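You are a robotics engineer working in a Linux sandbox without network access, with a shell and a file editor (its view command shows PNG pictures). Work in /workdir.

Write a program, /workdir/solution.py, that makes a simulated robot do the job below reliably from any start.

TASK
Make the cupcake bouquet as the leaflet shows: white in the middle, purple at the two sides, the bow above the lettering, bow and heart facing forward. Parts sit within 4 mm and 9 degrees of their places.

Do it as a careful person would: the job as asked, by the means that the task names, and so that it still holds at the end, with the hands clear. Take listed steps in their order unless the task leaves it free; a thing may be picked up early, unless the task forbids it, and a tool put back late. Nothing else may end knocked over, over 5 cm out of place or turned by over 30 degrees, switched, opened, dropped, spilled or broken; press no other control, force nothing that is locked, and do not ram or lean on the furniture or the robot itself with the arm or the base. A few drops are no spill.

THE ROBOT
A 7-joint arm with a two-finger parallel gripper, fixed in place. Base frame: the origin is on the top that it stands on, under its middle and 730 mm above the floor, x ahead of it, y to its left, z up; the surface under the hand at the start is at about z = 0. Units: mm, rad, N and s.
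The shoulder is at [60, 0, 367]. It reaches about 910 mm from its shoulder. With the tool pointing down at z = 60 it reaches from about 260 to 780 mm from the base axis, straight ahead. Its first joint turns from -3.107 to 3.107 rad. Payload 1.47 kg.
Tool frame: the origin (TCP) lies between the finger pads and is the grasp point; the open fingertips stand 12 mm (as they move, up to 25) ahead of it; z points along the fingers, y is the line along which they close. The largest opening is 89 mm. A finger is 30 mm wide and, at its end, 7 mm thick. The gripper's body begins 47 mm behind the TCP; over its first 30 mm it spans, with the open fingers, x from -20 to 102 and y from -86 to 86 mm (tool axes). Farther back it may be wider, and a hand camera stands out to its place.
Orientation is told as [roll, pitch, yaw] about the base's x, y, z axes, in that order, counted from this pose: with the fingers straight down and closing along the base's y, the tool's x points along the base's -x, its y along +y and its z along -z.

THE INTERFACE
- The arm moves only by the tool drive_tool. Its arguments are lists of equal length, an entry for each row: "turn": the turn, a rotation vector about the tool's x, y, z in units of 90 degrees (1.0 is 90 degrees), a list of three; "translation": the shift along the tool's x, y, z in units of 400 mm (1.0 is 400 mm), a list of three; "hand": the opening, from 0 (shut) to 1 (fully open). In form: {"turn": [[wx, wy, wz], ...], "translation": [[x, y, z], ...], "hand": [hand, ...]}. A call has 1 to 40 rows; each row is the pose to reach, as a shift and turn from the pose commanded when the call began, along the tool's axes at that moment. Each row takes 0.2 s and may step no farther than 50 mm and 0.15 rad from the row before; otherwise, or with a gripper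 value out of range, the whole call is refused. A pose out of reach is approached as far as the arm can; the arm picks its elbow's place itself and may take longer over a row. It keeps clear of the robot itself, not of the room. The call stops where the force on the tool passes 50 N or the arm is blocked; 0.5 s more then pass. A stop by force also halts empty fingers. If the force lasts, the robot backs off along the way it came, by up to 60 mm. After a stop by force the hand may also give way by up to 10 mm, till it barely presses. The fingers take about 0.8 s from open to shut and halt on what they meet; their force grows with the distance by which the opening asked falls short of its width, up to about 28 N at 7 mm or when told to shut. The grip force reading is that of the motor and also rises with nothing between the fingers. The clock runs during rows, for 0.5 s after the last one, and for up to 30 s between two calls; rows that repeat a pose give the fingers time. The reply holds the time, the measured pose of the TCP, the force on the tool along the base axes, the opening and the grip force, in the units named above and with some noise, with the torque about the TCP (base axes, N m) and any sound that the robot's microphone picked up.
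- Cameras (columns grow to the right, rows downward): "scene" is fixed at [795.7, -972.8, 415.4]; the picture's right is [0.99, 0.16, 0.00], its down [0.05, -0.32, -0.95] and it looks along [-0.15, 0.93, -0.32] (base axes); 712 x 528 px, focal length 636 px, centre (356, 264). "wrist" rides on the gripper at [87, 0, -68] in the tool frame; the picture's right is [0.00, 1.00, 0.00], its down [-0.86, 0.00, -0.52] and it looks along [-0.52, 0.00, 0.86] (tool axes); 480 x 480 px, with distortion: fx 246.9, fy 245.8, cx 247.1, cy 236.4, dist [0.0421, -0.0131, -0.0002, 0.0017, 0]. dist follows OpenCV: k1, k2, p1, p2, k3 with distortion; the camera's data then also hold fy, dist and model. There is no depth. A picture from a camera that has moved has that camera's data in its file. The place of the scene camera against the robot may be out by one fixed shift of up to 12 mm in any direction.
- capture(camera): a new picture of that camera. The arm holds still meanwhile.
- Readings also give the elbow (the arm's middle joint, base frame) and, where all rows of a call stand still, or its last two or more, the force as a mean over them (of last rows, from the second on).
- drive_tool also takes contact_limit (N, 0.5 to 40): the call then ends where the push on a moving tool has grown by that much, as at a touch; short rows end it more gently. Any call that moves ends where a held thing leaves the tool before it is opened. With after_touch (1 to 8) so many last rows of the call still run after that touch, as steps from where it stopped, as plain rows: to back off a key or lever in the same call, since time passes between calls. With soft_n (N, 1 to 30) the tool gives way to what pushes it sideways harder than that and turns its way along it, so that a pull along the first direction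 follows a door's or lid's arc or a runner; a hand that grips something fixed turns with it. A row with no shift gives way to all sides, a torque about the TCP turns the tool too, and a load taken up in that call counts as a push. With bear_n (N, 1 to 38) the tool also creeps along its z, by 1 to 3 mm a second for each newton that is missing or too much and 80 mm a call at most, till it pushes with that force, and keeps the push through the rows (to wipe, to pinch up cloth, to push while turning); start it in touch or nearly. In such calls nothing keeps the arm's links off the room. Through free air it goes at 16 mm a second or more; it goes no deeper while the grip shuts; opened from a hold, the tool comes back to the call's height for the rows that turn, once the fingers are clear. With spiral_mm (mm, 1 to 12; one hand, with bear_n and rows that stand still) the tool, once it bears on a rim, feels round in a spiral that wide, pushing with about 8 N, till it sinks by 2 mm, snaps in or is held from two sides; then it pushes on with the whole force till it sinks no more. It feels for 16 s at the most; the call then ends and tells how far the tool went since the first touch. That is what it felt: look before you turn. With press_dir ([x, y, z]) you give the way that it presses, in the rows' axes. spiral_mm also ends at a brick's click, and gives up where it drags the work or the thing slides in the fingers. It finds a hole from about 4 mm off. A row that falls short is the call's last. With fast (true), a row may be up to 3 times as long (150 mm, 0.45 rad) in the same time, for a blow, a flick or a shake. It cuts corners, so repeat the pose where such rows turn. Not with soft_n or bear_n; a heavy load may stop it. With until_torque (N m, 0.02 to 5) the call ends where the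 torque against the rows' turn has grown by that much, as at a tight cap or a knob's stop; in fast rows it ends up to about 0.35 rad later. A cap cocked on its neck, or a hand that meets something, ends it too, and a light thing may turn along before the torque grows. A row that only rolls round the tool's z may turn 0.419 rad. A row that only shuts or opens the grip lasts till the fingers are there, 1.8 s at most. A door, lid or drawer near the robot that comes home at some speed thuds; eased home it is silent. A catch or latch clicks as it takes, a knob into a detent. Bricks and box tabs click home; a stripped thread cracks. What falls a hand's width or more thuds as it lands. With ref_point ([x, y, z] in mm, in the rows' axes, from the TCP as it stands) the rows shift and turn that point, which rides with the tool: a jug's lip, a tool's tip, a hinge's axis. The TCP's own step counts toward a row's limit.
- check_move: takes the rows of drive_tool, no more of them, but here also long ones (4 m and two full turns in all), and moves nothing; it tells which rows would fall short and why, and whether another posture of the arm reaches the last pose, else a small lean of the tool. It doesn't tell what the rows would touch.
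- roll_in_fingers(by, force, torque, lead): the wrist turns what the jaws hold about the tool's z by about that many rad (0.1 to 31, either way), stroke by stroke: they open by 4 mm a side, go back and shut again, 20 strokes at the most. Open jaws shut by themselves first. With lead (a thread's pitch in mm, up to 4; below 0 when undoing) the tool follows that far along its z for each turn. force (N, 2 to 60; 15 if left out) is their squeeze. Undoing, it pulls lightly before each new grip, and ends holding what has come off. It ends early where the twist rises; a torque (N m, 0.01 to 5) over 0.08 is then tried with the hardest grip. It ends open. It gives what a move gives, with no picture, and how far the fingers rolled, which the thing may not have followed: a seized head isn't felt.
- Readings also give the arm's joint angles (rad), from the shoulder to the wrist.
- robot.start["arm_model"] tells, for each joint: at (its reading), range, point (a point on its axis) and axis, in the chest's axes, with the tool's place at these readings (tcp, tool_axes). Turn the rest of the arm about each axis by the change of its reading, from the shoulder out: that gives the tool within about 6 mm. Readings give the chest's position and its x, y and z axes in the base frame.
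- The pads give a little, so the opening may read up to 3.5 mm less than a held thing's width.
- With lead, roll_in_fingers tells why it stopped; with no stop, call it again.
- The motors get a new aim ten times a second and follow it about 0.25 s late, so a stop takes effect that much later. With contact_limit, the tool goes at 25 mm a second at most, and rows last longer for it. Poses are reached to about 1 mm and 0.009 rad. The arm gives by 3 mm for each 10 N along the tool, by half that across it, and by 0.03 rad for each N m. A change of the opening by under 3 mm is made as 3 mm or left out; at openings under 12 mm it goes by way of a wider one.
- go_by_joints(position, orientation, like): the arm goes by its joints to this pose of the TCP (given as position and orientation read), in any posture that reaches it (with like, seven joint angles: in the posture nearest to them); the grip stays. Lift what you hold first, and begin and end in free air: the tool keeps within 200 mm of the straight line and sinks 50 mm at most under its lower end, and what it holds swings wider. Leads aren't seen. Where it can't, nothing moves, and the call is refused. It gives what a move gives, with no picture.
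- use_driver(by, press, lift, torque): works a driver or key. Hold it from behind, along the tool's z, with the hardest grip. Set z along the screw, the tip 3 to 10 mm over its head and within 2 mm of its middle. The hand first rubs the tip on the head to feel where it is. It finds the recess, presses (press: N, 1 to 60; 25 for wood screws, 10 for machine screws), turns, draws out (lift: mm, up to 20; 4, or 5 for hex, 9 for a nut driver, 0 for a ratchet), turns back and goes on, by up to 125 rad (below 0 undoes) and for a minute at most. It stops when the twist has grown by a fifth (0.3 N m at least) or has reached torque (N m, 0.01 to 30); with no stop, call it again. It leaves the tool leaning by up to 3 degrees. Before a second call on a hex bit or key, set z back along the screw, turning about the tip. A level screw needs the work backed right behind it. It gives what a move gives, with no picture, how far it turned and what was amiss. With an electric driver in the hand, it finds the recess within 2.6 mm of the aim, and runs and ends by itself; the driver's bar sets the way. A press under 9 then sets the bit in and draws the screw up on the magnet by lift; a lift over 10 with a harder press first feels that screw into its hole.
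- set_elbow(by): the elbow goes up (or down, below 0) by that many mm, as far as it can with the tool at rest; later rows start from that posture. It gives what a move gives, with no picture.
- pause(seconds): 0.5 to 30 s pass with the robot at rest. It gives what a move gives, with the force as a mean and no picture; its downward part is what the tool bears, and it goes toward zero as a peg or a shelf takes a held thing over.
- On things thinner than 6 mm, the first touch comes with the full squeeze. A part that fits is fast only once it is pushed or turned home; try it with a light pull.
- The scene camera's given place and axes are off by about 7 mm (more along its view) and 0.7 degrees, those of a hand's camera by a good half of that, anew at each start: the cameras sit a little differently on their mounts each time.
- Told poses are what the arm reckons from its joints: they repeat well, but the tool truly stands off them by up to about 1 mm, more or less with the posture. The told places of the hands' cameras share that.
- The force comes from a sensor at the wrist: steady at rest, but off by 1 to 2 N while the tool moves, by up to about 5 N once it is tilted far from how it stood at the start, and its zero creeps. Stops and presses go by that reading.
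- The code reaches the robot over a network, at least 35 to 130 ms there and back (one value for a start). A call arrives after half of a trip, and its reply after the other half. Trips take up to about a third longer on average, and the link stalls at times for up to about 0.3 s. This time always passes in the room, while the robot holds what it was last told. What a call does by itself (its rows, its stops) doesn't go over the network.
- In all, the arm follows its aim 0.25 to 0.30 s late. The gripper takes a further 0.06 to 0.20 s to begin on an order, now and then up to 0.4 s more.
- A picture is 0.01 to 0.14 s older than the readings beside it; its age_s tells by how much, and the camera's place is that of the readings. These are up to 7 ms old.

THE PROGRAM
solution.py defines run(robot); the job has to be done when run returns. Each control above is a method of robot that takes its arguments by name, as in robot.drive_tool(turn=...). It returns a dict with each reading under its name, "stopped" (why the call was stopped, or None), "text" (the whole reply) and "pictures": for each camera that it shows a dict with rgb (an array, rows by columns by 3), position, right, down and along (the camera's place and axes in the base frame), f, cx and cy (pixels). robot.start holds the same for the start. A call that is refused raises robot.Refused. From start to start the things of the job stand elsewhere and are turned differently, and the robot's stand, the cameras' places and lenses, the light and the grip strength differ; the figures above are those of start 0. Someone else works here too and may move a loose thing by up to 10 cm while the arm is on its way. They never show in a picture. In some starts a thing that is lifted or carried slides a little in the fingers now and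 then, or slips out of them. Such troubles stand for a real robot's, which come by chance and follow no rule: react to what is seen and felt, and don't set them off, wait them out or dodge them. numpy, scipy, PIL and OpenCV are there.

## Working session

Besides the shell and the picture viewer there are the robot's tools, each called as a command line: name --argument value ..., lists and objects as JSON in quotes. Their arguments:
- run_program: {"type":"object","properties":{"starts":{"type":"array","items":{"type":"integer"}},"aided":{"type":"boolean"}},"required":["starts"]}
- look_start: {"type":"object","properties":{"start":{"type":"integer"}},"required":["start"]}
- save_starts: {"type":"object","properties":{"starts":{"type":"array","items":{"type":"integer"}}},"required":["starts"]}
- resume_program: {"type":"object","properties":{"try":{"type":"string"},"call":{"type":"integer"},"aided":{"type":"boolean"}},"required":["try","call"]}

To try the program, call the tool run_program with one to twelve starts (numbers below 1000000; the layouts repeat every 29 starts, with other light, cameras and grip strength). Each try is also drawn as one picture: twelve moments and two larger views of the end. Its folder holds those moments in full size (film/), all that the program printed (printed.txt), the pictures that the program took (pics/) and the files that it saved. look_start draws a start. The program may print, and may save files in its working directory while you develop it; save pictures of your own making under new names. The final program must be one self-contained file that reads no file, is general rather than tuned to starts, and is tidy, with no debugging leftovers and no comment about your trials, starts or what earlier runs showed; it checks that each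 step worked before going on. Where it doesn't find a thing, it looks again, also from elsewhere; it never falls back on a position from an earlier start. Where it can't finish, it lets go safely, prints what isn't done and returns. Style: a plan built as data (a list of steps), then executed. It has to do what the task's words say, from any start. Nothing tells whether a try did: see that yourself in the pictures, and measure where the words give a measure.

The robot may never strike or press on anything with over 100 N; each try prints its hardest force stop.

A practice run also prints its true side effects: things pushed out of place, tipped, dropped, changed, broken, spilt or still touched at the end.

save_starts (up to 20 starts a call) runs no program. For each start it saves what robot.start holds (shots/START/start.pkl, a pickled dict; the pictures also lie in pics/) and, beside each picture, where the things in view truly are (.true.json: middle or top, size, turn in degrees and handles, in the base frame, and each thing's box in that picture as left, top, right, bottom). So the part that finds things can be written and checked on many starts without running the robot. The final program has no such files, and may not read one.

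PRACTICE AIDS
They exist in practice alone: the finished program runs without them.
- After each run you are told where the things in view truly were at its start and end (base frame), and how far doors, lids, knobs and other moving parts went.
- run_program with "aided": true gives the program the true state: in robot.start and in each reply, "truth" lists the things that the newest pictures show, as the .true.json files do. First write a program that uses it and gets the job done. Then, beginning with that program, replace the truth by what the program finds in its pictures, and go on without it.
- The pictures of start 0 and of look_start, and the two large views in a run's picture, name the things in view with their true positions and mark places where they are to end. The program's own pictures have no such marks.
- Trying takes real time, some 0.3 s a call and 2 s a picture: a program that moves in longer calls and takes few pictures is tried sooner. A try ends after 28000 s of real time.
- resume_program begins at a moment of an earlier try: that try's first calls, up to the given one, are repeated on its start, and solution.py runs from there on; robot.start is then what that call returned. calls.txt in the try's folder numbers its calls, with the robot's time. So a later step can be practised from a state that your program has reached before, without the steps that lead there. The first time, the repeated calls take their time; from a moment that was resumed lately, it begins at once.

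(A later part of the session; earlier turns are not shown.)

```bash
cd /workdir && ls && wc -l src/* && cat src/80_job.py
```

```text
dev
mont.py
pics
runs
shots
solution.py
src
start0
v
   92 src/10_geometry.py
  103 src/20_kinematics.py
  155 src/30_shapes.py
  296 src/40_vision.py
  187 src/50_search.py
  146 src/55_plan.py
  163 src/60_arm.py
  144 src/70_grips.py
  577 src/80_job.py
 1863 total


# ---------------------------------------------------------------- doing the job

ATTEMPTS = 6
REGRIPS = 6, 100, 100  # the cost of setting a part down and taking it again, time after time
TOUCH = {kind: dict(contact_limit=3) if kind in CUPCAKES else dict(contact_limit=8, soft_n=1.8) for kind in HOLDS}

Choice = namedtuple('Choice', 'cost thing useful')


def camera_at(eye, sight, up):
    return pose(eye, axes_along(sight, np.cross(sight, up)))


def sweep(start, shift):
    """Camera poses that cover the table: along an inner ring and back along an outer one."""
    rings = [(480, 470, -26, np.linspace(-100, 80, 5)), (490, 550, 11, np.linspace(75, -105, 7))]
    cameras = []
    for radius, height, lean, azimuths in rings:
        for azimuth in azimuths[::-1] if start > 0 else azimuths:
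            outward = about(2, (azimuth + shift) * DEG) @ X
            sight = outward * math.sin(lean * DEG) - Z * math.cos(lean * DEG)
            cameras.append(camera_at(SHOULDER * X + radius * outward + height * Z, sight, outward))
    return cameras


def stand(thing, views, others, reach):
    """A part fitted as standing quite upright, with its score."""
    axes = axes_along(Z, thing.pose[:3, 0] + 1e-3 * X)
    start, spread = Thing(thing.kind, pose(thing.middle - thing.kind.middle, axes)), UPRIGHT.copy()
    if not on_pot(thing):
        low, high = FLOORS[thing.kind]
        start.pose[2, 3], spread[2] = np.clip(start.pose[2, 3], low, high), 0.15 + (high - low) / 6
    return best_fit([start], views, others, spread, reach)


def refit(thing, views, others):
    """A loose part as close views show it, with its score. One that stands nearly upright is taken to stand quite so."""
    fits = [best_fit([thing], views, others, LOOSE / 2, reach) for reach in (3, 6)]
    if thing.tilt < 25 * DEG:
        fits += [stand(thing, views, others, reach) for reach in (3, 6)]
    if max(score for _, score in fits) < SURE:
        fits.append(settle(thing.kind, thing.middle, views, others, lowest(thing) - 10 if on_pot(thing) else 0))
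    seen, score = max(fits, key=lambda pair: pair[1])
    if seen.tilt < (20 if seen.kind in PICKS and not on_pot(seen) else 6) * DEG:
        seen, _ = stand(seen, views, others, 4)
    return seen, score


class Held:
    """A part in the fingers: its pose in the tool's frame, its shape as the pads squeeze it, and where it was."""

    def __init__(self, origin, hold, at, opening):
        self.origin, self.kind, self.hold, self.pose = origin, origin.kind, hold, at
        self.squeeze = inv(at) @ np.diag([1, 1 if self.kind in PICKS else opening / hold.width, 1, 1]) @ at

    def thing(self, tool, seated=False):
        parts = [part.moved(self.squeeze) for part in (as_seated(self.kind) if seated else self.kind).parts]
        return Thing(Kind(self.kind.name, parts, self.kind.middle[2]), tool @ self.pose)

    def seen_in(self, view, seated):
        """The part as a view shows it, and the score of that.

        The more it has swivelled, the plainer the view has to show that. One view tells little along its line
        of sight, so the part is moved that way only if it has plainly slid.
        """
        def tried(shifts, pitches, spread, reach):
            moves = [pose(shift * X, about(1, pitch)) for shift in shifts for pitch in pitches]
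            guesses = [Thing(start.kind, frame @ move @ inv(frame) @ start.pose) for move in moves]
            return [best_fit([guess], [view], [], spread, reach, frame) for guess in guesses]

        def merit(found):
            return found[1] - min(0.4 * apart(found[0].pose, start.pose)[1], 0.12)

        start = self.thing(view.tool, seated)
        frame = pose(start.middle, axes_along(start.middle - view.eye, view.tool[:3, 0]))
        best, = tried([0], [0], (1, 0.4, 0.05, 0.005, 0.04, 0.005), 4)
        if best[1] < SURE or apart(best[0].pose, start.pose)[0] > 2:
            pitches = -0.9, -0.6, -0.3, -0.12, 0, 0.12, 0.3, 0.6, 0.9
            other = max(tried((-6, 0, 6), pitches, (3, 0.4, 0.05, 0.005, 0.12, 0.005), 6), key=merit)
            best = other if merit(other) > merit(best) + 0.04 else best
        shift = (best[0].middle - start.middle) @ frame[:3, 0]
        if abs(shift) > 2:
            other, = tried([shift], [0], (3, 0.4, 3, 0.005, 0.03, 0.005), 4)
            best = other if merit(other) > merit(best) - 0.04 else best
        return best

    def gauge(self, view):
        """Finds how a pick has slid and swivelled from where its stick and its head end, seen against the rack."""
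        def moved(x):
            return pivot @ turn(1, x[0] / 100) @ inv(pivot) @ self.pose @ pose(x[1] * Z)

        def misfit(x):
            tops = [view.project(apply(view.tool @ moved(x), part.points))[:, 1].min() for part in self.kind.parts]
            return norm(np.r_[pixels[ends.argmax(1), 1] - (tops[0], min(tops[1:])), 0.3 * x[1]]) ** 2

        pivot = pose(apply(self.pose, self.kind.middle))
        pixels = view.project(apply(view.tool, np.linspace((-120, 0, 60), (60, 0, 60), 300)))
        head, stick, wood = (likeness(sample(view.rgb, pixels), c) for c in (self.kind.parts[1].colour, 'white', 'wood'))
        before = np.r_[np.zeros(9), np.ones(8) / 8]
        ends = np.array([np.convolve(inner, before, 'same') * np.convolve(outer, before[::-1], 'same')
                         for inner, outer in ((stick, wood), (head, stick))])
        print('   gauge', ends.max(1), minimize(misfit, np.zeros(2)).x, file=_LOG)
        if ends.max(1).min() > 0.4:
            self.pose = moved(minimize(misfit, np.zeros(2)).x)

    def balls(self):
        return np.array([np.r_[apply(self.pose, z * Z), radius] for z, radius in BULK[self.kind]])


class Job:
    def __init__(self, robot):
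        self.robot, self.arm, self.table = robot, Arm(robot), Table()
        self.mount = inv(self.arm.tool) @ camera_pose(robot.start['pictures']['wrist'])
        self.lens = self.held = self.lost = None
        self.work, self.failed = self.arm.tool, []  # tool poses: the latest aim, and those that led to trouble
        self.pot_stayed = False  # it seemed to have moved during this step, but close views denied that

    # looking

    def picture(self):
        return self.robot.capture(camera='wrist')['pictures']['wrist']

    def view(self, picture):
        view = View(picture, self.lens, self.arm.opening)
        return view.without([self.held.thing(view.tool)]) if self.held else view

    def look(self):
        return self.view(self.picture())

    def sweep_pictures(self, shift=0):
        start = bearing(self.arm.tool[:3, 3])
        self.stand_back()
        pictures = []
        for posture in postures(np.array(sweep(start, shift)) @ inv(self.mount), samples=181):
            with contextlib.suppress(NoWay):
                self.go(posture)
                pictures.append(self.picture())
        return pictures

    def views_of(self, point, distance, slant, count):
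        """Views of a point from several sides, each from the handiest pose that is clear."""
        views = []
        for side in around(count) + bearing(point) + math.pi:
            sights = [about(2, side + turned) @ about(1, math.pi - slant * share * DEG) @ Z
                      for turned in (0, -0.5, 0.5) for share in (1, 0.4, -0.4)]
            tools = np.array([camera_at(point - sight * (distance + back), sight, about(2, side + math.pi + roll) @ X)
                              for back in (0, 50, 120) for sight in sights for roll in around(12)]) @ inv(self.mount)
            q = postures(tools)
            tools, q = tools[np.isfinite(q[:, 0])], q[np.isfinite(q[:, 0])]
            eyes = (tools @ self.mount)[:, :3, 3]
            cost = awkwardness(q) + norm(eyes - point + sights[0] * distance, axis=1) / 40 + tools[:, :2, 0] @ sights[0][:2]
            cost[clearance(*robot_balls(q, self.hand()), self.table.things()) < 30] = np.inf
            if np.isfinite(cost).any():
                with contextlib.suppress(NoWay):
                    self.go(q[cost.argmin()])
                    views.append(self.look())
        return views

    def begin(self):
        """Finds everything on the table and calibrates the camera, on the fingers and then on the pot."""
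        table = self.table
        self.arm.slide(pose(Z * max(400 - self.arm.tool[2, 3], 0)) @ self.arm.tool, pace=40)
        pictures = [self.robot.start['pictures']['wrist']] + self.sweep_pictures()
        self.lens = lens_from_fingers(pictures, self.mount)
        views = [self.view(picture) for picture in pictures]
        table.update(views)
        self.find_missing(POT)
        views += self.inspect_pot()
        agreeing = [view for view in views if view.shows(table.pot.middle) and table.pot_stands_at(table.pot.pose, [view])]
        table.pot = fit(table.pot, agreeing, table.around_pot(), FLAT, 6, calibrate=True)
        table.refine(table.loose + [table.rack], views)

    def find_missing(self, kind, near=None):
        """Looks again, first around a place and then over the whole table, until none of a kind is missing."""
        held = self.held.kind if self.held else None
        if not held and self.arm.opening < 50:
            self.stand_back()
            self.arm.grip(FULL_OPENING)  # shut fingers hide the middle of the picture
        if near is not None:
            self.table.update(self.views_of(np.r_[near[:2], 40], 380, 20, 3), held)
        for shift in (15, -12):
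            if self.table.missing(held)[kind]:
                self.table.update([self.view(picture) for picture in self.sweep_pictures(shift)], held)

    def inspect_pot(self):
        """Places the pot from close views, and gives those views."""
        table = self.table
        for _ in range(3):
            if not table.pot:
                break
            views = self.views_of(table.pot.middle + 25 * Z, 200 if table.done else 170, 24, 3)
            table.update_pot(views[-1:])
            views = [view for view in views if not table.gone(table.pot, [view], table.things(but=table.pot))]
            pot = fit(Thing(table.bouquet(), table.pot.pose), views, table.around_pot(), FLAT, 5)
            if len(views) > 1 and all(table.pot_stands_at(pot.pose, [view]) for view in views):
                table.pot.pose = pot.pose
                return views
            if not views:
                self.find_missing(POT, table.pot.middle)
        raise Trouble('the pot was not found')

    # moving

    def hand(self):
        """Balls that fill the hand and what it holds."""
        balls = hand_balls(self.arm.opening)
        return np.r_[balls, self.held.balls()] if self.held else balls

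    def go(self, posture):
        for _ in range(4):
            if self.arm.travel(posture, self.hand(), self.table.things()):
                return
            if not self.held:
                break
            self.measure_held()
        raise Trouble('the arm was stopped on its way')

    def go_to_work(self, hover, tool):
        """Goes to the posture from which a tool pose is reached."""
        self.work = tool
        self.go(hover)

    def stand_back(self):
        self.go(postures([neutral(bearing(self.arm.tool[:3, 3]))])[0])

    def withdraw(self, direction, distance):
        """Goes straight away, carrying on after stops that a sliding part causes."""
        goal = pose(direction * distance) @ self.arm.tool
        for _ in range(3):
            if self.arm.slide(goal, pace=12) < 5 or not self.arm.stopped:
                return

    # taking a part

    def choose(self, things, targets):
        """The thing that is easiest to bring to one of the target poses, with the grips that would do.

        Things close to the pot go first, before the bouquet grows over them.
        """
        def effort(choice):
            return choice.cost - 20 * (norm((choice.thing.middle - self.table.pot.middle)[:2]) < 160)

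        obstacles = self.table.things(but=things[0] if on_pot(things[0]) else None)
        useful = functools.cache(functools.partial(useful_grips, things[0].kind, targets, obstacles))
        choices = [Choice(grip.cost, thing, useful) for thing in things if (grip := self.grip_for(thing, useful))]
        return min(choices, key=effort, default=Choice(np.inf, None, useful))

    def grip_for(self, thing, useful):
        return best_grip(thing, useful, self.mount[:3, 3], self.table.things(but=thing), self.failed)

    def sight(self, thing, views):
        """Brings the pose of a loose part up to date from close views."""
        others = self.table.things(but=thing)
        seen, score = refit(thing, views, others)
        if score < LIKELY or self.table.gone(seen, views[-1:], others):
            self.table.forget(thing)
            raise Lost(thing.kind, thing.middle)
        across = thing.pose[:3, 0]
        if thing.kind in PICKS:
            across = seen.pose[:3, 0] * math.copysign(1, seen.pose[:3, 0] @ across)
        thing.pose = pose(seen.pose[:3, 3], axes_along(seen.axis, across))  # of all that look alike, the least turned
        return score

    def approach(self, thing, useful):
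        """Brings the open hand over a part, looks at it and its neighbours, and gives the grip and the views."""
        table, views = self.table, []
        if thing.tilt > 12 * DEG:
            views = self.views_of(thing.middle, 190, 30, 3)
            self.sight(thing, views)
        for _ in range(3):
            grip = self.grip_for(thing, useful)
            if not grip:
                break
            print('   grip', f'cost {grip.cost:.1f} w {grip.hold.width} open {grip.opening} lean {math.asin(-grip.tool[2, 0]) / DEG:.0f}', grip.posture, file=_LOG)
            self.arm.grip(grip.opening)
            self.go_to_work(grip.posture, thing.pose @ grip.tool)
            views.append(self.look())
            self.sight(thing, views)
            nearby = [other for other in table.loose + [table.rack]
                      if other and other is not thing and norm(other.middle - thing.middle) < 130 + other.kind.radius]
            for other in nearby:
                if table.gone(other, views[-1:], table.things(but=other)):
                    table.forget(other)
                    raise Lost(other.kind, other.middle)
            if np.isfinite(taking_costs(thing, grip.tool[None], grip.opening, self.mount[:3, 3], table.things(but=thing))[0][0]):
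                distance, angle = apart(self.arm.tool, thing.pose @ grip.tool @ pose(-HOVER * Z))
                if distance < 20 and angle < 12 * DEG:
                    return grip, views
        raise Trouble(f'the {thing.kind.name} cannot be gripped')

    def close_on(self, thing, grip, views):
        """Feels the way down around a part, centres on it by a last look and shuts the fingers."""
        arm = self.arm
        arm.slide(thing.pose @ grip.tool @ pose(-45 * Z))
        if arm.slide(thing.pose @ grip.tool, pace=5, contact_limit=5) > 2.5:
            raise Trouble(f'the hand did not get to the {thing.kind.name}')
        self.sight(thing, views + [self.look()])
        distance, angle = apart(arm.tool, thing.pose @ grip.tool)
        if distance > 7 or angle > 10 * DEG:
            raise Trouble(f'the {thing.kind.name} has shifted')
        if distance > 1.2 or angle > 1.5 * DEG:
            arm.slide(thing.pose @ grip.tool, pace=3, contact_limit=5)
        for opening in grip.hold.squeeze:
            arm.grip(opening)
        arm.await_steady_grip()
        if abs(arm.opening - grip.hold.width + 1) > 4 and thing.kind not in CUPCAKES:
            raise Trouble(f'the fingers missed the {thing.kind.name}')

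    def take(self, thing, useful):
        arm = self.arm
        grip, views = self.approach(thing, useful)
        try:
            self.close_on(thing, grip, views)
        except Trouble:
            arm.grip(grip.opening)
            self.withdraw(-arm.tool[:3, 2], HOVER)
            raise
        self.table.forget(thing)
        off_centre = (inv(arm.tool) @ thing.pose @ grip.tool)[:3, 3] * (1, 0, 1)
        self.held = Held(thing, grip.hold, pose(off_centre) @ inv(grip.tool), arm.opening)
        for stroke in lifts(thing, arm.tool, hand_balls(arm.opening), self.table.things()):
            print('   lift NOTE', stroke, file=_LOG) if stroke[:2].any() else 0
            self.withdraw(unit(stroke), norm(stroke))
        self.measure_held()

    def measure_held(self, seated=False):
        """Sees how the part sits in the fingers, and gives the view, in which it is then masked out.

        A pick shows too little of itself for that, so it is only felt to be there.
        """
        arm, kind = self.arm, self.held.kind
        view = View(self.picture(), self.lens, arm.opening)
        start = self.held.thing(view.tool)
        seen, score = (start, 0) if kind in PICKS else self.held.seen_in(view, seated)
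        felt = arm.opening > arm.asked + (0.5 if kind in CUPCAKES else 2) and arm.grip_force > 0.7
        print('   held', f'{score:.2f}', self.arm.opening, self.arm.grip_force, (seen.middle - start.middle) @ view.tool[:3, :3], untwist(seen.pose @ inv(start.pose))[3:] @ view.tool[:3, :3] / DEG, 'NOTE' if norm(seen.middle - start.middle) > 2.5 or 0 < score < 0.35 else '', file=_LOG)
        if not felt and (kind not in CUPCAKES or score < FAINT):
            self.held = None
            raise Lost(kind, start.middle)
        if score > FAINT and max(norm(seen.middle - start.middle), apart(seen.pose, start.pose)[0]) > 1:
            self.held.pose = inv(view.tool) @ seen.pose
        return view.without([seen])

    def gauge_pick(self):
        """Measures the held pick over the rack, against whose wood its stick shows, unless its head hides that."""
        pick = self.held.thing(np.eye(4))
        if self.table.rack and angle_between(pick.axis, self.mount[:3, 3] - pick.middle) > 30 * DEG:
            if self.hover_over(self.table.rack.pose @ pose(block((0, 35), (0, -15), [10]))) is not None:
                self.held.gauge(View(self.picture(), self.lens))

    def fetch(self, step):
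        """Takes a part for a step. One that is hard to bring to its place is first set down in a handier way."""
        table, kind = self.table, step.kind
        for regrip in REGRIPS[1:] if kind in PICKS else REGRIPS:
            if not any(thing.kind is kind for thing in table.loose):
                self.find_missing(kind)
            things = [thing for thing in table.loose if thing.kind is kind]
            things = [thing for thing in things if on_pot(thing)] or things
            if not things:
                raise Trouble(f'no {kind.name} was found')
            direct = self.choose(things, [table.seated(step).pose])
            if direct.cost > regrip + 4 and self.set_aside(things, direct.useful, direct.cost - regrip):
                continue
            if not direct.thing:
                break
            return self.take(direct.thing, direct.useful)
        raise Trouble(f'no {kind.name} can be gripped')

    def set_aside(self, things, useful, budget):
        """Puts one of the things where a useful grip can take it, if that is worth it, and tells whether it did."""
        kind = things[0].kind
        for tilt in SET_DOWN[kind]:
            rests = lying_poses(kind, self.table.free_spot(), tilt)
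            rests = [at for at in rests if self.grip_for(Thing(kind, at), useful)] or rests
            choice = self.choose(things, rests)
            if choice.cost < budget:
                self.take(choice.thing, choice.useful)
                self.put_down(rests)
                return True
        return False

    # putting a part in its place

    def locate_seat(self, step, views):
        """Where a step's part has to go as these views see it, which cancels what the arm is off by just here."""
        table = self.table
        others = table.things(but=table.pot)
        pot = fit(table.pot, views, others, (1.5, 1.5, 0.5, 0.002, 0.002, 0.012), 5)
        print('   pot', round(evidence(Thing(table.bouquet(), pot.pose), views[-1:], table.around_pot()), 2), untwist(inv(table.pot.pose) @ pot.pose) / (1, 1, 1, DEG, DEG, DEG), file=_LOG)
        if not table.pot_stands_at(pot.pose, views[-1:]) or apart(pot.pose, table.pot.pose)[0] > 3:
            if not self.pot_stayed:
                raise Lost(POT, table.pot.middle)
            pot = table.pot
        if step.kind not in CUPCAKES:
            return pot.pose @ seat(step)
        under = Step(1, CUP, step.socket)
        cup = fit(Thing(CUP, pot.pose @ seat(under)), views, table.things(but=under), (1, 1, 0.3, 0.01, 0.01, 0.01), 3)
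        return cup.pose @ inv(seat(under)) @ seat(step)

    def hover_over(self, targets):
        """Carries the held part over the handiest of the targets, and gives the pose that it is to take, or None."""
        grip = inv(self.held.pose)
        ends, (costs,), (hovers,) = placings(self.held.kind, grip[None], self.held.hold.width, targets, self.table.things())
        costs += 0.15 * norm(hovers - self.arm.joints, axis=1) + sum(8 * alike(ends @ grip, tool) for tool in self.failed)
        if not np.isfinite(costs).any():
            return None
        best = np.nanargmin(costs)
        self.go_to_work(hovers[best], ends[best] @ grip)
        return ends[best]

    def lower_into(self, step, target):
        """Lowers the held part into its place and tells whether it went in.

        A stem that lands on the socket's rim is let slide down the chamfer.
        """
        arm, axis = self.arm, target[:3, 2]

        def height():
            return (arm.tool @ self.held.pose - target)[:3, 3] @ axis

        arm.slide(target @ inv(self.held.pose), pace=1.8, **TOUCH[step.kind])
        if step.kind not in CUPCAKES and height() > 12:
            self.measure_held()
            arm.bear(-axis, bear_n=5, soft_n=1.2)
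            arm.slide(pose(-height() * axis) @ arm.tool, pace=1.8, **TOUCH[step.kind])
        self.measure_held(seated=True)
        if step.kind in PICKS:
            return height() < 12 and self.resists(-self.table.seated(step).pose[:3, 1])
        foot = arm.tool @ self.held.pose
        return height() < 3.5 and apart(foot, target)[0] < 7 and angle_between(foot[:3, 2], axis) < 10 * DEG

    def resists(self, direction):
        """Whether the held pick resists a light push, as it does once its stick is in the socket."""
        home = self.arm.aim
        left = self.arm.slide(pose(9 * direction) @ home, pace=0.6, contact_limit=2)
        print('   tug', 9 - left, bool(self.arm.stopped), file=_LOG)
        self.arm.slide(home)
        return left > 2

    def insert(self, step):
        """Puts the held part in its place, and tells whether it went in."""
        arm = self.arm
        planned = self.table.seated(step).pose
        end = self.hover_over([planned])
        if end is None:
            self.put_down(None if step.kind in PICKS else [])
            raise Trouble(f'the {step.kind.name} needs another grip')
        spin, depth = inv(planned) @ end, SEAT_DEPTH[step.kind]
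        views = [self.measure_held()]
        target = self.locate_seat(step, views) @ spin
        top, across = arm.tool[:3, 3], self.held.pose[1, :3]
        try:
            for x, y, _ in NUDGES @ np.array([np.cross(across, Z), across]):
                if arm.slide(target @ pose((x, y, depth + 12)) @ inv(self.held.pose), pace=5, contact_limit=3) > 5:
                    break
                target = self.locate_seat(step, views + [self.measure_held()]) @ spin
                arm.slide(target @ pose((x, y, depth + 4)) @ inv(self.held.pose), pace=4, contact_limit=3)
                if self.lower_into(step, target @ pose((x, y, 0))):
                    self.release()
                    self.table.done.append(step)
                    return True
                self.withdraw(target[:3, 2], depth + 8 - (arm.tool @ self.held.pose - target)[:3, 3] @ target[:3, 2])
            return False
        finally:
            self.withdraw(target[:3, 2], (top - arm.tool[:3, 3]) @ target[:3, 2])

    def put_down(self, targets=None):
        """Puts the held part at one of the target poses or back where it stood; failing that, on a free spot."""
        kind, origin = self.held.kind, self.held.origin
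        home = [origin.pose] if origin.tilt < 12 * DEG and not on_pot(origin) else []
        spare = [lying_poses(kind, self.table.free_spot(), tilt) for tilt in SET_DOWN[kind]]
        for poses in filter(None, [home if targets is None else targets, *spare]):
            end = self.hover_over(poses)
            if end is not None:
                self.measure_held()
                return self.let_down(end @ inv(self.held.pose))
        raise Trouble(f'the {kind.name} cannot be set down')

    def let_down(self, goal):
        """Lowers the tool towards a pose until the held part touches, and leaves the part there."""
        self.arm.slide(goal, pace=2, **TOUCH[self.held.kind])
        self.table.loose.append(Thing(self.held.kind, self.arm.tool @ self.held.pose))
        self.release()
        self.withdraw(Z, HOVER)

    def release(self):
        self.arm.grip(self.held.hold.width + RELEASE)
        self.held = None

    # checking

    def sits_right(self, step, views):
        wanted = self.table.seated(step)
        seen, score = best_fit([wanted], views, self.table.things(but=step), LOOSE / 4, 5)
        print('   seat', step.kind.name, step.socket, len(views), f'score {score:.2f} tilt {angle_between(seen.axis, wanted.axis) / DEG:.1f} {apart(seen.pose, wanted.pose)[1] / DEG:.1f}', apply(inv(wanted.pose), seen.middle) - seen.kind.middle, '' if score > LIKELY and in_place(seen, wanted) else 'NOTE', file=_LOG)
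        return score > LIKELY and in_place(seen, wanted)

    def check_seat(self, step, views):
        """Makes sure that a step's part sits in its place; if further views deny it, the part is sought anew."""
        if not self.sits_right(step, views) and not self.sits_right(step, self.inspect_pot()):
            self.table.done.remove(step)
            raise Lost(step.kind, self.table.seated(step).middle)

    def review(self):
        views = self.inspect_pot()
        for step in [step for step in self.table.done if step.kind is not CUP]:
            self.check_seat(step, views)

    # working through the plan

    def recover(self):
        """Seeks what was last found to be gone."""
        lost, self.lost = self.lost, None
        self.pot_stayed = False
        if lost and lost.kind is POT:
            self.inspect_pot()
            self.pot_stayed = norm(self.table.pot.middle - lost.place) < 2
        elif lost:
            self.find_missing(lost.kind, lost.place)

    def attempt(self, step):
        if self.held and self.held.kind is not step.kind:
            self.put_down()
        if not self.held:
            self.fetch(step)
        if not self.insert(step):
            if step.kind in PICKS:
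                self.gauge_pick()
            raise Trouble(f'the {step.kind.name} did not go in')
        self.check_seat(step, [self.look()])

    def next_step(self, plan, failures):
        """Stage follows stage; a step that fails waits until the others of its stage have had their turn."""
        def urgency(step):
            return step.stage, bool(self.held) and self.held.kind is not step.kind, failures[step] // 2

        return min((step for step in plan if step not in self.table.done), key=urgency, default=None)

    def execute(self, plan):
        failures = Counter()
        while True:
            step = None
            try:
                self.recover()
                step = self.next_step(plan, failures)
                if not step:
                    return self.review()
                self.attempt(step)
            except Trouble as trouble:
                self.lost = trouble if isinstance(trouble, Lost) else None
                self.failed.append(self.work)
                failures[step] += 1
                if failures[step] == ATTEMPTS:
                    raise

    def finish(self):
        """Leaves the hand empty and clear of everything."""
        with contextlib.suppress(Trouble):
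            if self.held:
                self.put_down()
        if self.held:
            self.let_down(pose(-lowest(self.held.thing(self.arm.tool)) * Z) @ self.arm.tool)
        with contextlib.suppress(Trouble):
            self.stand_back()


def run(robot):
    job = Job(robot)
    try:
        job.begin()
        job.execute(PLAN)
    except (Trouble, robot.Refused) as trouble:
        left = [f'{step.kind.name} ({step.socket})' for step in PLAN if step not in job.table.done]
        print(f'Stopped because {trouble}. Not done: {", ".join(left) or "the last check"}.')
    job.finish()
```

```bash
cd /workdir && cat src/70_grips.py src/55_plan.py src/60_arm.py
```

```text
# ---------------------------------------------------------------- choosing grips

Hold = namedtuple('Hold', [
    'cost',
    'width',  # of the part, between the pads
    'turn',  # of that line from the part's y, in degrees
    'height',  # of that line on the part
    'lean',  # how far the fingers may lean from the part's axis, in degrees
    'spots',  # where the line may meet the pads: off their middle and behind their ends, the best first
    'squeeze'])  # the openings to ask for, one after the other
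HOLDS = {
    CUP: [Hold(0, 50, 0, 28.2, 90, ((0, 6),), (52, 42)),
          Hold(10, 50, 0, 28.2, 135, ((0, 6), (-10, 5), (10, 5)), (52, 42))],
    HEART: [Hold(0, 12, 0, 117, 90, ((0, 13), (0, 6)), (15, 0)),
            Hold(3, 50, 90, 122, 135, ((0, 10), (0, 4), (-11, 4), (11, 4)), (53, 42))],
    BOW: [Hold(0, 14, 0, 78, 90, ((0, 12), (0, 6)), (17, 0)),
          Hold(3, 55, 90, 78, 135, ((0, 10), (0, 4), (-11, 4), (11, 4)), (58, 47))],
    **{kind: [Hold(0, 48, 0, 29, 90, ((0, 12), (0, 8)), (52, 43.3)),
              Hold(10, 48, 0, 29, 135, ((0, 12), (0, 6), (-9, 6), (9, 6)), (52, 43.3))] for kind in CUPCAKES}}
SET_DOWN = {CUP: (0, 50, 90), HEART: (90,), BOW: (90,),  # the tilts, in degrees, at which a part may be set down
            **{kind: (0, 76, 108) for kind in CUPCAKES}}
HOVER, LIFT = 70.0, 50.0
RELEASE = 9.0  # how much wider than a part the fingers open to let it go

Grip = namedtuple('Grip', 'cost hold tool opening posture')  # `tool` is told in the part's frame


def symmetries(kind):
    return turn(2, around(2 if kind in PICKS else 24))


def on_pot(thing):
    return lowest(thing) > 50


def way_out(thing):
    """A part that stands in a socket is drawn out along its axis, any other straight up."""
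    return thing.axis if on_pot(thing) and thing.tilt < 40 * DEG else Z


def freeing(thing):
    """The stroke that takes a part out of its socket, or just off the table."""
    socketed = on_pot(thing) or thing.kind not in CUPCAKES and thing.tilt < 12 * DEG
    return way_out(thing) * (SEAT_DEPTH[thing.kind] + 6 if socketed else 8)


def lifts(thing, tool, hand, others):
    """The strokes that free a gripped part and take it up, past whatever overhangs it or the hand."""
    points = np.vstack([part.points[::2] for part in thing.kind.parts])
    centres, radii = np.r_[apply(thing.pose, points), apply(tool, hand[:, :3])], np.r_[0 * points[:, 0], hand[:, 3]]
    first, straight = freeing(thing), way_out(thing) * LIFT
    ends = np.r_[[straight, -HOVER * tool[:3, 2]], lathe((20, LIFT), (45, LIFT), (45, first[2] + 20), sides=12)]
    tracks = np.r_[np.linspace(first, ends, 6)[1:], [ends + 25 * Z, ends + 50 * Z]]
    gaps = np.minimum(clearance(centres + tracks[:, :, None], radii, others), 9)
    merit = gaps[:5].min(0) + gaps.mean(0) / 2 - norm(ends - straight, axis=1) / 20
    best = np.argmax(merit - 100 * np.isnan(postures(pose(ends) @ tool)[:, 0]))
    return [first, ends[best] - first] if best else [straight]


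def lying_poses(kind, place, tilt):
    """Poses in which a part with this tilt just touches the table at a place."""
    things = [resting(kind, np.r_[place, 0], yaw, tilt) for yaw in around(8 if tilt else 1)]
    return [pose(-lowest(thing) * Z) @ thing.pose for thing in things]


def stroke_costs(tools, strokes, hand, things):
    """The cost of working at each tool pose, going there and away straight along the strokes.

    It is infinite where that cannot be done. Also gives the postures at the first stroke's far end.
    """
    costs, hovers = np.full(len(tools), np.inf), np.zeros((len(tools), 7))
    gap = clearance(hand[:, :3] @ tools[:, :3, :3].transpose(0, 2, 1) + tools[:, None, :3, 3], hand[:, 3], things)
    left = np.flatnonzero(gap > 1.5)
    q = postures(tools[left])
    left, q = left[np.isfinite(q[:, 0])], q[np.isfinite(q[:, 0])]
    costs[left] = awkwardness(q)
    for stroke in strokes[::-1]:
        hovers[left] = postures((pose(stroke) @ tools)[left], near=q)
        smooth = np.abs(hovers[left] - q).max(1) < 0.8
        costs[left[~smooth]] = np.inf
        left, q = left[smooth], q[smooth]
        costs[left] += 0.5 * awkwardness(hovers[left])
        for share in (0, 0.15, 0.35, 0.65, 1):
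            gap[left] = np.minimum(gap[left], clearance(*robot_balls(q + (hovers[left] - q) * share, hand), things))
    return np.where(gap > 1.2, costs + 15 / np.maximum(gap, 1), np.inf), hovers


def placings(kind, grips, width, targets, things):
    """For each grip, each target pose and each turn that leaves the part looking the same:
    the part's pose, the cost of putting it there and the posture from which to do so."""
    ends = np.concatenate([target @ symmetries(kind) for target in targets])
    outward = np.repeat([way_out(Thing(kind, target)) for target in targets], len(symmetries(kind)), 0)
    hand = np.r_[hand_balls(width + RELEASE), hand_balls(width - 5)]
    costs, hovers = stroke_costs((ends @ grips[:, None]).reshape(-1, 4, 4),
                                 [np.tile(outward * HOVER, (len(grips), 1))], hand, things)
    return ends, costs.reshape(len(grips), -1), hovers.reshape(len(grips), -1, 7)


def useful_grips(kind, targets, things, hold):
    """The grips of a hold with which a part can be put at one of the targets, and at what cost."""
    options = [(*spot, lean * DEG) for spot in hold.spots for lean in range(-hold.lean, hold.lean + 1, 15)]
    sides, depths, leans = np.transpose(options)
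    grips = (pose(hold.height * Z, about(2, hold.turn * DEG) @ DOWN_AXES) @ turn(1, leans)
             @ pose(np.outer(sides, X) + np.outer(depths - fingertip(hold.width - 2), Z)))
    costs = hold.cost + placings(kind, grips, hold.width, targets, things)[1].min(1)
    blind = leans < -20 * DEG  # the part hides its own foot from the camera
    costs += (leans / 0.6) ** 2 + 0.4 * (depths[0] - depths) + 0.5 * np.abs(sides) + (6 if kind in PICKS else 1) * blind
    return grips[np.isfinite(costs)], costs[np.isfinite(costs)]


def taking_costs(thing, grips, opening, eye, others):
    """The cost of taking a part with each grip, and the posture from which to go in."""
    tools, hand = thing.pose @ grips, hand_balls(opening)
    back = -HOVER * tools[:, :3, 2]
    costs, hovers = stroke_costs(tools, [back, freeing(thing)], hand, others)
    costs[clearance(hand[:, :3] @ tools[:, :3, :3].transpose(0, 2, 1) + tools[:, None, :3, 3], hand[:, 3], [thing]) < 1] = np.inf
    sights = tools[:, :3, :3] @ eye + tools[:, :3, 3] + back - thing.middle
    hidden = clearance(thing.middle + sights[:, None] * np.linspace(0.25, 1, 8)[:, None], 8, others) < 0
    return costs + 6 * hidden, hovers


def best_grip(thing, useful, eye, others, failed):
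    """The best of the grips that `useful` gives for each hold, unlike the tool poses that have failed; or None."""
    best, least = None, np.inf
    for hold in HOLDS[thing.kind]:
        if least < hold.cost + 4 or not len(useful(hold)[0]):
            continue
        grips, later = useful(hold)
        grips = (symmetries(thing.kind) @ grips[:, None]).reshape(-1, 4, 4)
        extra = np.repeat(later, len(symmetries(thing.kind))) + sum(8 * alike(thing.pose @ grips, tool) for tool in failed)
        for spare, tight in ((16, 0), (8, 3)):
            if least > extra.min() + tight + 1:
                costs, hovers = taking_costs(thing, grips, hold.width + spare, eye, others)
                costs += extra + tight
                i = costs.argmin()
                if costs[i] < least:
                    best, least = Grip(costs[i], hold, grips[i], hold.width + spare, hovers[i]), costs[i]
    return best


def alike(tools, tool):
    return (norm(tools[:, :3, 3] - tool[:3, 3], axis=1) < 25) & (norm(tools[:, :3, :3] - tool[:3, :3], axis=(1, 2)) < 0.5)


# ---------------------------------------------------------------- the plan, in the leaflet's order

Step = namedtuple('Step', 'stage kind socket')

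PLAN = [Step(1, CUP, name) for name in ROUND_SOCKETS] + [
    Step(2, PURPLE, 'left'),
    Step(2, PURPLE, 'right'),
    Step(2, PINK, 'back left'),
    Step(2, PINK, 'back right'),
    Step(2, PINK, 'front left'),
    Step(2, PINK, 'front right'),
    Step(2, WHITE, 'middle'),
    Step(3, HEART, 'back'),
    Step(4, BOW, 'front')]

FOOT_HEIGHT = {CUP: -20, HEART: -22, BOW: -22, WHITE: 3, PINK: 3, PURPLE: 3}  # over the socket's mouth
SEAT_DEPTH = {CUP: 20, HEART: 22, BOW: 22, WHITE: 13, PINK: 13, PURPLE: 13}  # how far a part goes in
NUDGES = [(0, 0), (3.3, 0), (-3.3, 0), (6.6, 0), (-6.6, 0), (0, 2), (0, -2)]  # aims in turn: along the pads, across them
SAG = {BOW: turn(0, 1.7 * DEG), **{kind: pose((0, -2.2, 0.5), about(0, 1.5 * DEG)) for kind in CUPCAKES}}


def seat(step):
    """Where a step's part belongs, in the pot's frame."""
    return SOCKETS[step.socket] @ pose(FOOT_HEIGHT[step.kind] * Z)


def at_rest(step):
    """Where it comes to rest: in a leaning seat with some play, a part settles against the lower wall."""
    return seat(step) @ SAG[step.kind] if step.kind in SAG and step.socket != 'middle' else seat(step)


def in_place(thing, wanted):
    """Whether a part sits within 4 mm and 9 degrees. A pick's head sways by 3 mm more, as its stick has play."""
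    sway, turned = (3, apart(thing.pose, wanted.pose)[1]) if thing.kind in PICKS else (0, 0)
    return (norm(thing.middle - wanted.middle) < 4 + sway and angle_between(thing.axis, wanted.axis) < 9 * DEG
            and min(turned, math.pi - turned) < 9 * DEG)


# ---------------------------------------------------------------- what stands on the table

class Table:
    def __init__(self):
        self.pot = self.rack = self.leaflet = None
        self.loose = []
        self.done = []
        self.ground = []  # places where parts have stood, and so where there is table

    def seated(self, step):
        return Thing(as_seated(step.kind), self.pot.pose @ at_rest(step))

    def around_pot(self):
        return [thing for thing in [STAND, self.rack, self.leaflet] + self.loose if thing]

    def things(self, but=None):
        """Everything known, but for one thing or one step's part."""
        seated = [self.seated(step) for step in self.done if step != but and self.pot]
        return [thing for thing in self.around_pot() + [self.pot] + seated if thing and thing is not but]

    def bouquet(self):
        """The pot and all that has been put on it, as one shape."""
        parts = [part.moved(at_rest(step)) for step in self.done for part in as_seated(step.kind).parts]
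        return Kind('bouquet', POT.parts + parts, POT.middle[2])

    def missing(self, held=None):
        wanted = Counter(step.kind for step in PLAN if step not in self.done)
        wanted.update(kind for kind, thing in ((POT, self.pot), (RACK, self.rack), (LEAFLET, self.leaflet)) if not thing)
        return wanted - Counter([thing.kind for thing in self.loose] + [held])

    @staticmethod
    def gone(thing, views, others):
        """Whether the views plainly show that a thing is no longer where it was."""
        colour, area = coverage(thing, [view for view in views if view.shows(thing.middle)], others)
        return area > 300 and colour < 0.45

    def update(self, views, held=None):
        """Takes in what a set of views from above shows, and seeks what is missing."""
        self.update_pot(views)
        for thing in [thing for thing in self.loose + [self.rack] if thing]:
            seeing = [view for view in views if view.shows(thing.middle)]
            others = self.things(but=thing)
            if len(seeing) > 1 and evidence(thing, seeing, others) < 0.25 or self.gone(thing, views, others):
                self.forget(thing)
        for kind in (CUP, LEAFLET, PURPLE, PINK, HEART, BOW, RACK, WHITE):
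            if kind is LEAFLET:
                self.leaflet = find_leaflet(views, self.things(but=self.leaflet)) or self.leaflet
            elif kind is RACK:
                self.rack = self.rack or find_fixture(RACK, views, self.things())
            else:
                self.loose += find_parts(kind, self.missing(held)[kind], views, self.things())
        for kind in self.missing(held) if self.pot and self.ground else ():
            self.search_pot(kind, [view for view in views if view.shows(self.pot.middle)])
        self.ground = self.ground or [thing.middle[:2] for thing in self.loose]
        picks = [thing.middle for thing in self.loose if thing.kind in PICKS]
        if self.rack and picks and apply(inv(self.rack.pose), picks)[:, 0].min() > 50:
            self.rack.pose = self.rack.pose @ turn(2, math.pi)  # the picks stand at the rack's -x end

    def pot_stands_at(self, at, views):
        """Whether the views show the pot, and on the whole what has been put on it, at this pose."""
        seated = [Thing(step.kind, at @ at_rest(step)) for step in self.done]
        bare = evidence(Thing(POT, at), views, self.around_pot() + seated)
        return bare + evidence(Thing(self.bouquet(), at), views, self.around_pot()) > 2 * FAINT

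    def update_pot(self, views):
        if self.pot:
            seeing = [view for view in views if view.shows(self.pot.middle)]
            if not seeing or self.pot_stands_at(self.pot.pose, seeing):
                return
        found = find_fixture(POT, views, self.around_pot(), self.bouquet())
        if found:
            self.pot = Thing(POT, found.pose)

    def search_pot(self, kind, views):
        """Seeks a part that has come down on the pot; if that happens to be its place, the step is done."""
        stages = {step.stage for step in PLAN if step.kind is kind}
        vacant = [step for step in PLAN if step not in self.done and step.stage in stages]
        if not vacant or len(views) < 2:
            return
        known = self.things()
        found = [best_fit([self.seated(step._replace(kind=kind)) for step in vacant], views, known, LOOSE, 10)]
        found += [settle(kind, at[:3, 3], views, known, floor) for floor in (80, 115)
                  for at in candidates(kind, views, known, 3, floor) if norm((at - self.pot.pose)[:2, 3]) < 110]
        thing, score = max(found, key=lambda pair: pair[1])
        print('   on pot NOTE', kind.name, score, apply(inv(self.pot.pose), thing.middle), thing.axis, file=_LOG)
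        if score > LIKELY:
            steps = [step for step in vacant if step.kind is kind and in_place(thing, self.seated(step))]
            self.done.append(steps[0]) if steps else self.loose.append(Thing(kind, thing.pose))

    def refine(self, things, views):
        for thing in filter(None, things):
            seeing = sorted((view for view in views if view.shows(thing.middle)), key=lambda view: norm(view.eye - thing.middle))
            thing.pose = fit(thing, seeing[:5], self.things(but=thing), FLAT if thing is self.rack else LOOSE / 3, 4).pose

    def free_spot(self):
        """A place on the table with room around it, within easy reach."""
        places = np.concatenate([np.linspace(a, b, 5) for a, b in itertools.product(self.ground, self.ground)])
        room = np.min([norm(places - thing.middle[:2], axis=1) - thing.kind.radius
                       for thing in self.things() if thing is not STAND], 0)
        return places[np.argmax(np.minimum(room, 110) - np.abs(norm(places, axis=1) - 520) / 4)]

    def forget(self, thing):
        if thing is self.rack:
            self.rack = None
        else:
            self.loose.remove(thing)


# ---------------------------------------------------------------- moving the arm

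RISES = 60, 130, 230  # heights over a pose from which the arm may come down to it
TOLLS = {25: 1, 6: 12}  # how dear a swing is that keeps so far off things


class Trouble(Exception):
    """Something went wrong in a way that another attempt may mend."""


class NoWay(Trouble):
    """The arm cannot get to a posture."""


class Lost(Trouble):
    """A thing is not where it was thought to be."""

    def __init__(self, kind, place):
        super().__init__(f'the {kind.name} is not where it was')
        self.kind, self.place = kind, place


def neutral(azimuth):
    """A high pose near the column, from which the whole table can be reached."""
    outward = about(2, azimuth) @ X
    return pose(SHOULDER * X + 420 * outward + 440 * Z, axes_along(-Z, outward))


def bearing(place):
    return math.atan2(place[1], place[0] - SHOULDER[0])


def swing_path(a, b):
    """Postures evenly between two postures, and the places of the TCP in them."""
    path = np.linspace(a, b, 6 + int(np.abs(b - a).max() / 0.04))
    return path, forward(path)[0][:, :3, 3]


def swing_is_clear(a, b, hand, things, room):
    """Whether the arm can swing from one posture to another, with up to this much room the farther from both."""
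    path, track = swing_path(a, b)
    gaps = clearance(*robot_balls(path, hand), things)
    ends = [gaps[i] - 2 + 0.1 * np.maximum(norm(track - track[i], axis=1) - 60, 0) for i in (0, -1)]
    return bool((gaps >= np.minimum(np.minimum(*ends), room)).all())


def legs(a, b):
    """The ends of the pieces of a swing that are each straight enough, and roll the arm little enough, for one call."""
    _, track = swing_path(a, b)
    line = np.linspace(track[0], track[-1], len(track))
    straight = norm(track - line, axis=1).max() < 160 and track[:, 2].min() > line[:, 2].min() - 35
    if straight and np.abs(b - a)[[2, 4]].max() < 0.75:
        return [b]
    return legs(a, (a + b) / 2) + legs((a + b) / 2, b)


def stopovers(posture, least_rise):
    """Postures by way of which the arm may leave or reach a posture; the last is the neutral one."""
    tool = forward(posture)[0]
    away = about(2, bearing(tool[:3, 3])) @ X * np.clip((500 - norm(tool[:2, 3])) / 400, -0.6, 0.6)
    raised = [pose(way * rise) @ tool for rise in RISES if rise >= least_rise for way in (Z, Z + away)]
    high = postures([neutral(bearing(tool[:3, 3]))])[0]
    return [q for q in (*postures(raised, near=posture), np.r_[high[:4], posture[4:]], high) if np.isfinite(q[0])]


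def route(start, goal, hand, things, least_rise):
    """The shortest clear way from one posture to another as a list of postures, or None."""
    leaving, reaching = stopovers(start, least_rise), stopovers(goal, least_rise)
    nodes = np.array([start, *leaving, (leaving[-1] + reaching[-1]) / 2, *reaching, goal])
    lengths = 0.5 + norm(nodes - nodes[:, None], axis=2) - 0.5 * np.eye(len(nodes))
    allowed = np.tile(np.r_[clearance(*robot_balls(nodes[:-1], hand), things) > 8, True], (len(nodes), 1))
    if least_rise and forward(start)[0][2, 3] < 350:
        allowed[0, len(leaving) + 1:] = False
    if least_rise and forward(goal)[0][2, 3] < 350:
        allowed[:-len(reaching) - 1, -1] = False
    queue, reached = [(0, 0, [0], 0)], set()
    while queue:
        _, cost, way, room = heapq.heappop(queue)
        last = way[-1]
        if last in reached or last and not swing_is_clear(*nodes[way[-2:]], hand, things, room):
            continue
        if last == len(nodes) - 1:
            return [end for a, b in itertools.pairwise(nodes[way]) for end in legs(a, b)]
        reached.add(last)
        for i, (room, toll) in itertools.product(np.flatnonzero(allowed[last]), TOLLS.items()):
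            so_far = cost + toll * lengths[last, i]
            heapq.heappush(queue, (so_far + lengths[i, -1], so_far, way + [i], room))
    return None


class Arm:
    def __init__(self, robot):
        self.robot = robot
        self.asked = FULL_OPENING
        self.note(robot.start)

    def note(self, reply, aim=None):
        """Takes in the readings. `aim` is the pose last commanded, from which the next rows count."""
        self.tool = pose(reply['position'], Rotation.from_euler('xyz', reply['orientation']).as_matrix() @ DOWN_AXES)
        self.joints = np.array(reply['joint angles'])
        self.opening, self.grip_force = reply['opening'], reply['grip_force']
        self.stopped = reply.get('stopped')
        self.aim = self.tool if aim is None or self.stopped or apart(aim, self.tool)[0] > 4 else aim

    def drive(self, rows, opening, **options):
        self.asked = opening
        reply = self.robot.drive_tool(turn=(rows[:, 3:] / (math.pi / 2)).tolist(), translation=(rows[:, :3] / 400).tolist(),
                                      hand=[float(opening) / FULL_OPENING] * len(rows), **options)
        self.note(reply, None if 'soft_n' in options else self.aim @ twist(rows[-1]))

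    def grip(self, opening):
        self.drive(np.zeros((1, 6)), opening)

    def await_steady_grip(self):
        """Waits until the fingers, which may chatter on a soft part, have come to rest."""
        readings = []
        for _ in range(20):
            readings.append((self.opening, self.grip_force))
            if len(readings) > 2 and (np.ptp(readings[-3:], axis=0) < (0.6, 1.5)).all():
                return
            self.note(self.robot.pause(seconds=0.6), self.aim)

    def slide(self, goal, pace=20.0, **options):
        """Goes straight towards a pose, `pace` mm a row, and tells how far from it the tool ended."""
        step = untwist(inv(self.aim) @ goal)
        count = int(np.clip(math.ceil(max(norm(step[:3]) / pace, norm(step[3:]) / 0.08)), 1, 40))
        self.drive(step * np.arange(1, count + 1)[:, None] / count, self.asked, **options)
        distance, angle = apart(self.tool, goal)
        return max(distance, 60 * angle)

    def bear(self, direction, **forces):
        """Presses in a direction for three seconds, giving way to the sides."""
        self.drive(np.zeros((15, 6)), self.asked, press_dir=(direction @ self.tool[:3, :3]).tolist(), **forces)

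    def swing(self, posture):
        """Goes by the joints and tells whether it arrived.

        If that is refused, it feels its way straight there or, if the tool has to turn, goes in two halves.
        """
        goal = forward(posture)[0]
        orientation = Rotation.from_matrix(goal[:3, :3] @ DOWN_AXES).as_euler('xyz')
        try:
            self.note(self.robot.go_by_joints(position=goal[:3, 3].tolist(), orientation=orientation.tolist(),
                                              like=posture.tolist()), goal)
        except self.robot.Refused:
            distance, angle = apart(self.tool, goal)
            if angle > 15 * DEG:
                return self.swing((self.joints + posture) / 2) and self.swing(posture)
            if distance > 1.2 * RISES[-1] or angle > 3 * DEG:
                raise
            self.slide(goal, pace=5, contact_limit=5)
        return apart(self.tool, goal)[0] < 5

    def travel(self, goal, hand, things):
        """Takes a clear way to a posture, and tells whether the arm arrived or was stopped on the way."""
        for least_rise in (0, *RISES):
            way = route(self.joints, goal, hand, things, least_rise)
            if way:
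                with contextlib.suppress(self.robot.Refused):
                    return all(self.swing(posture) for posture in way)
        raise NoWay('the arm has no clear way')
```

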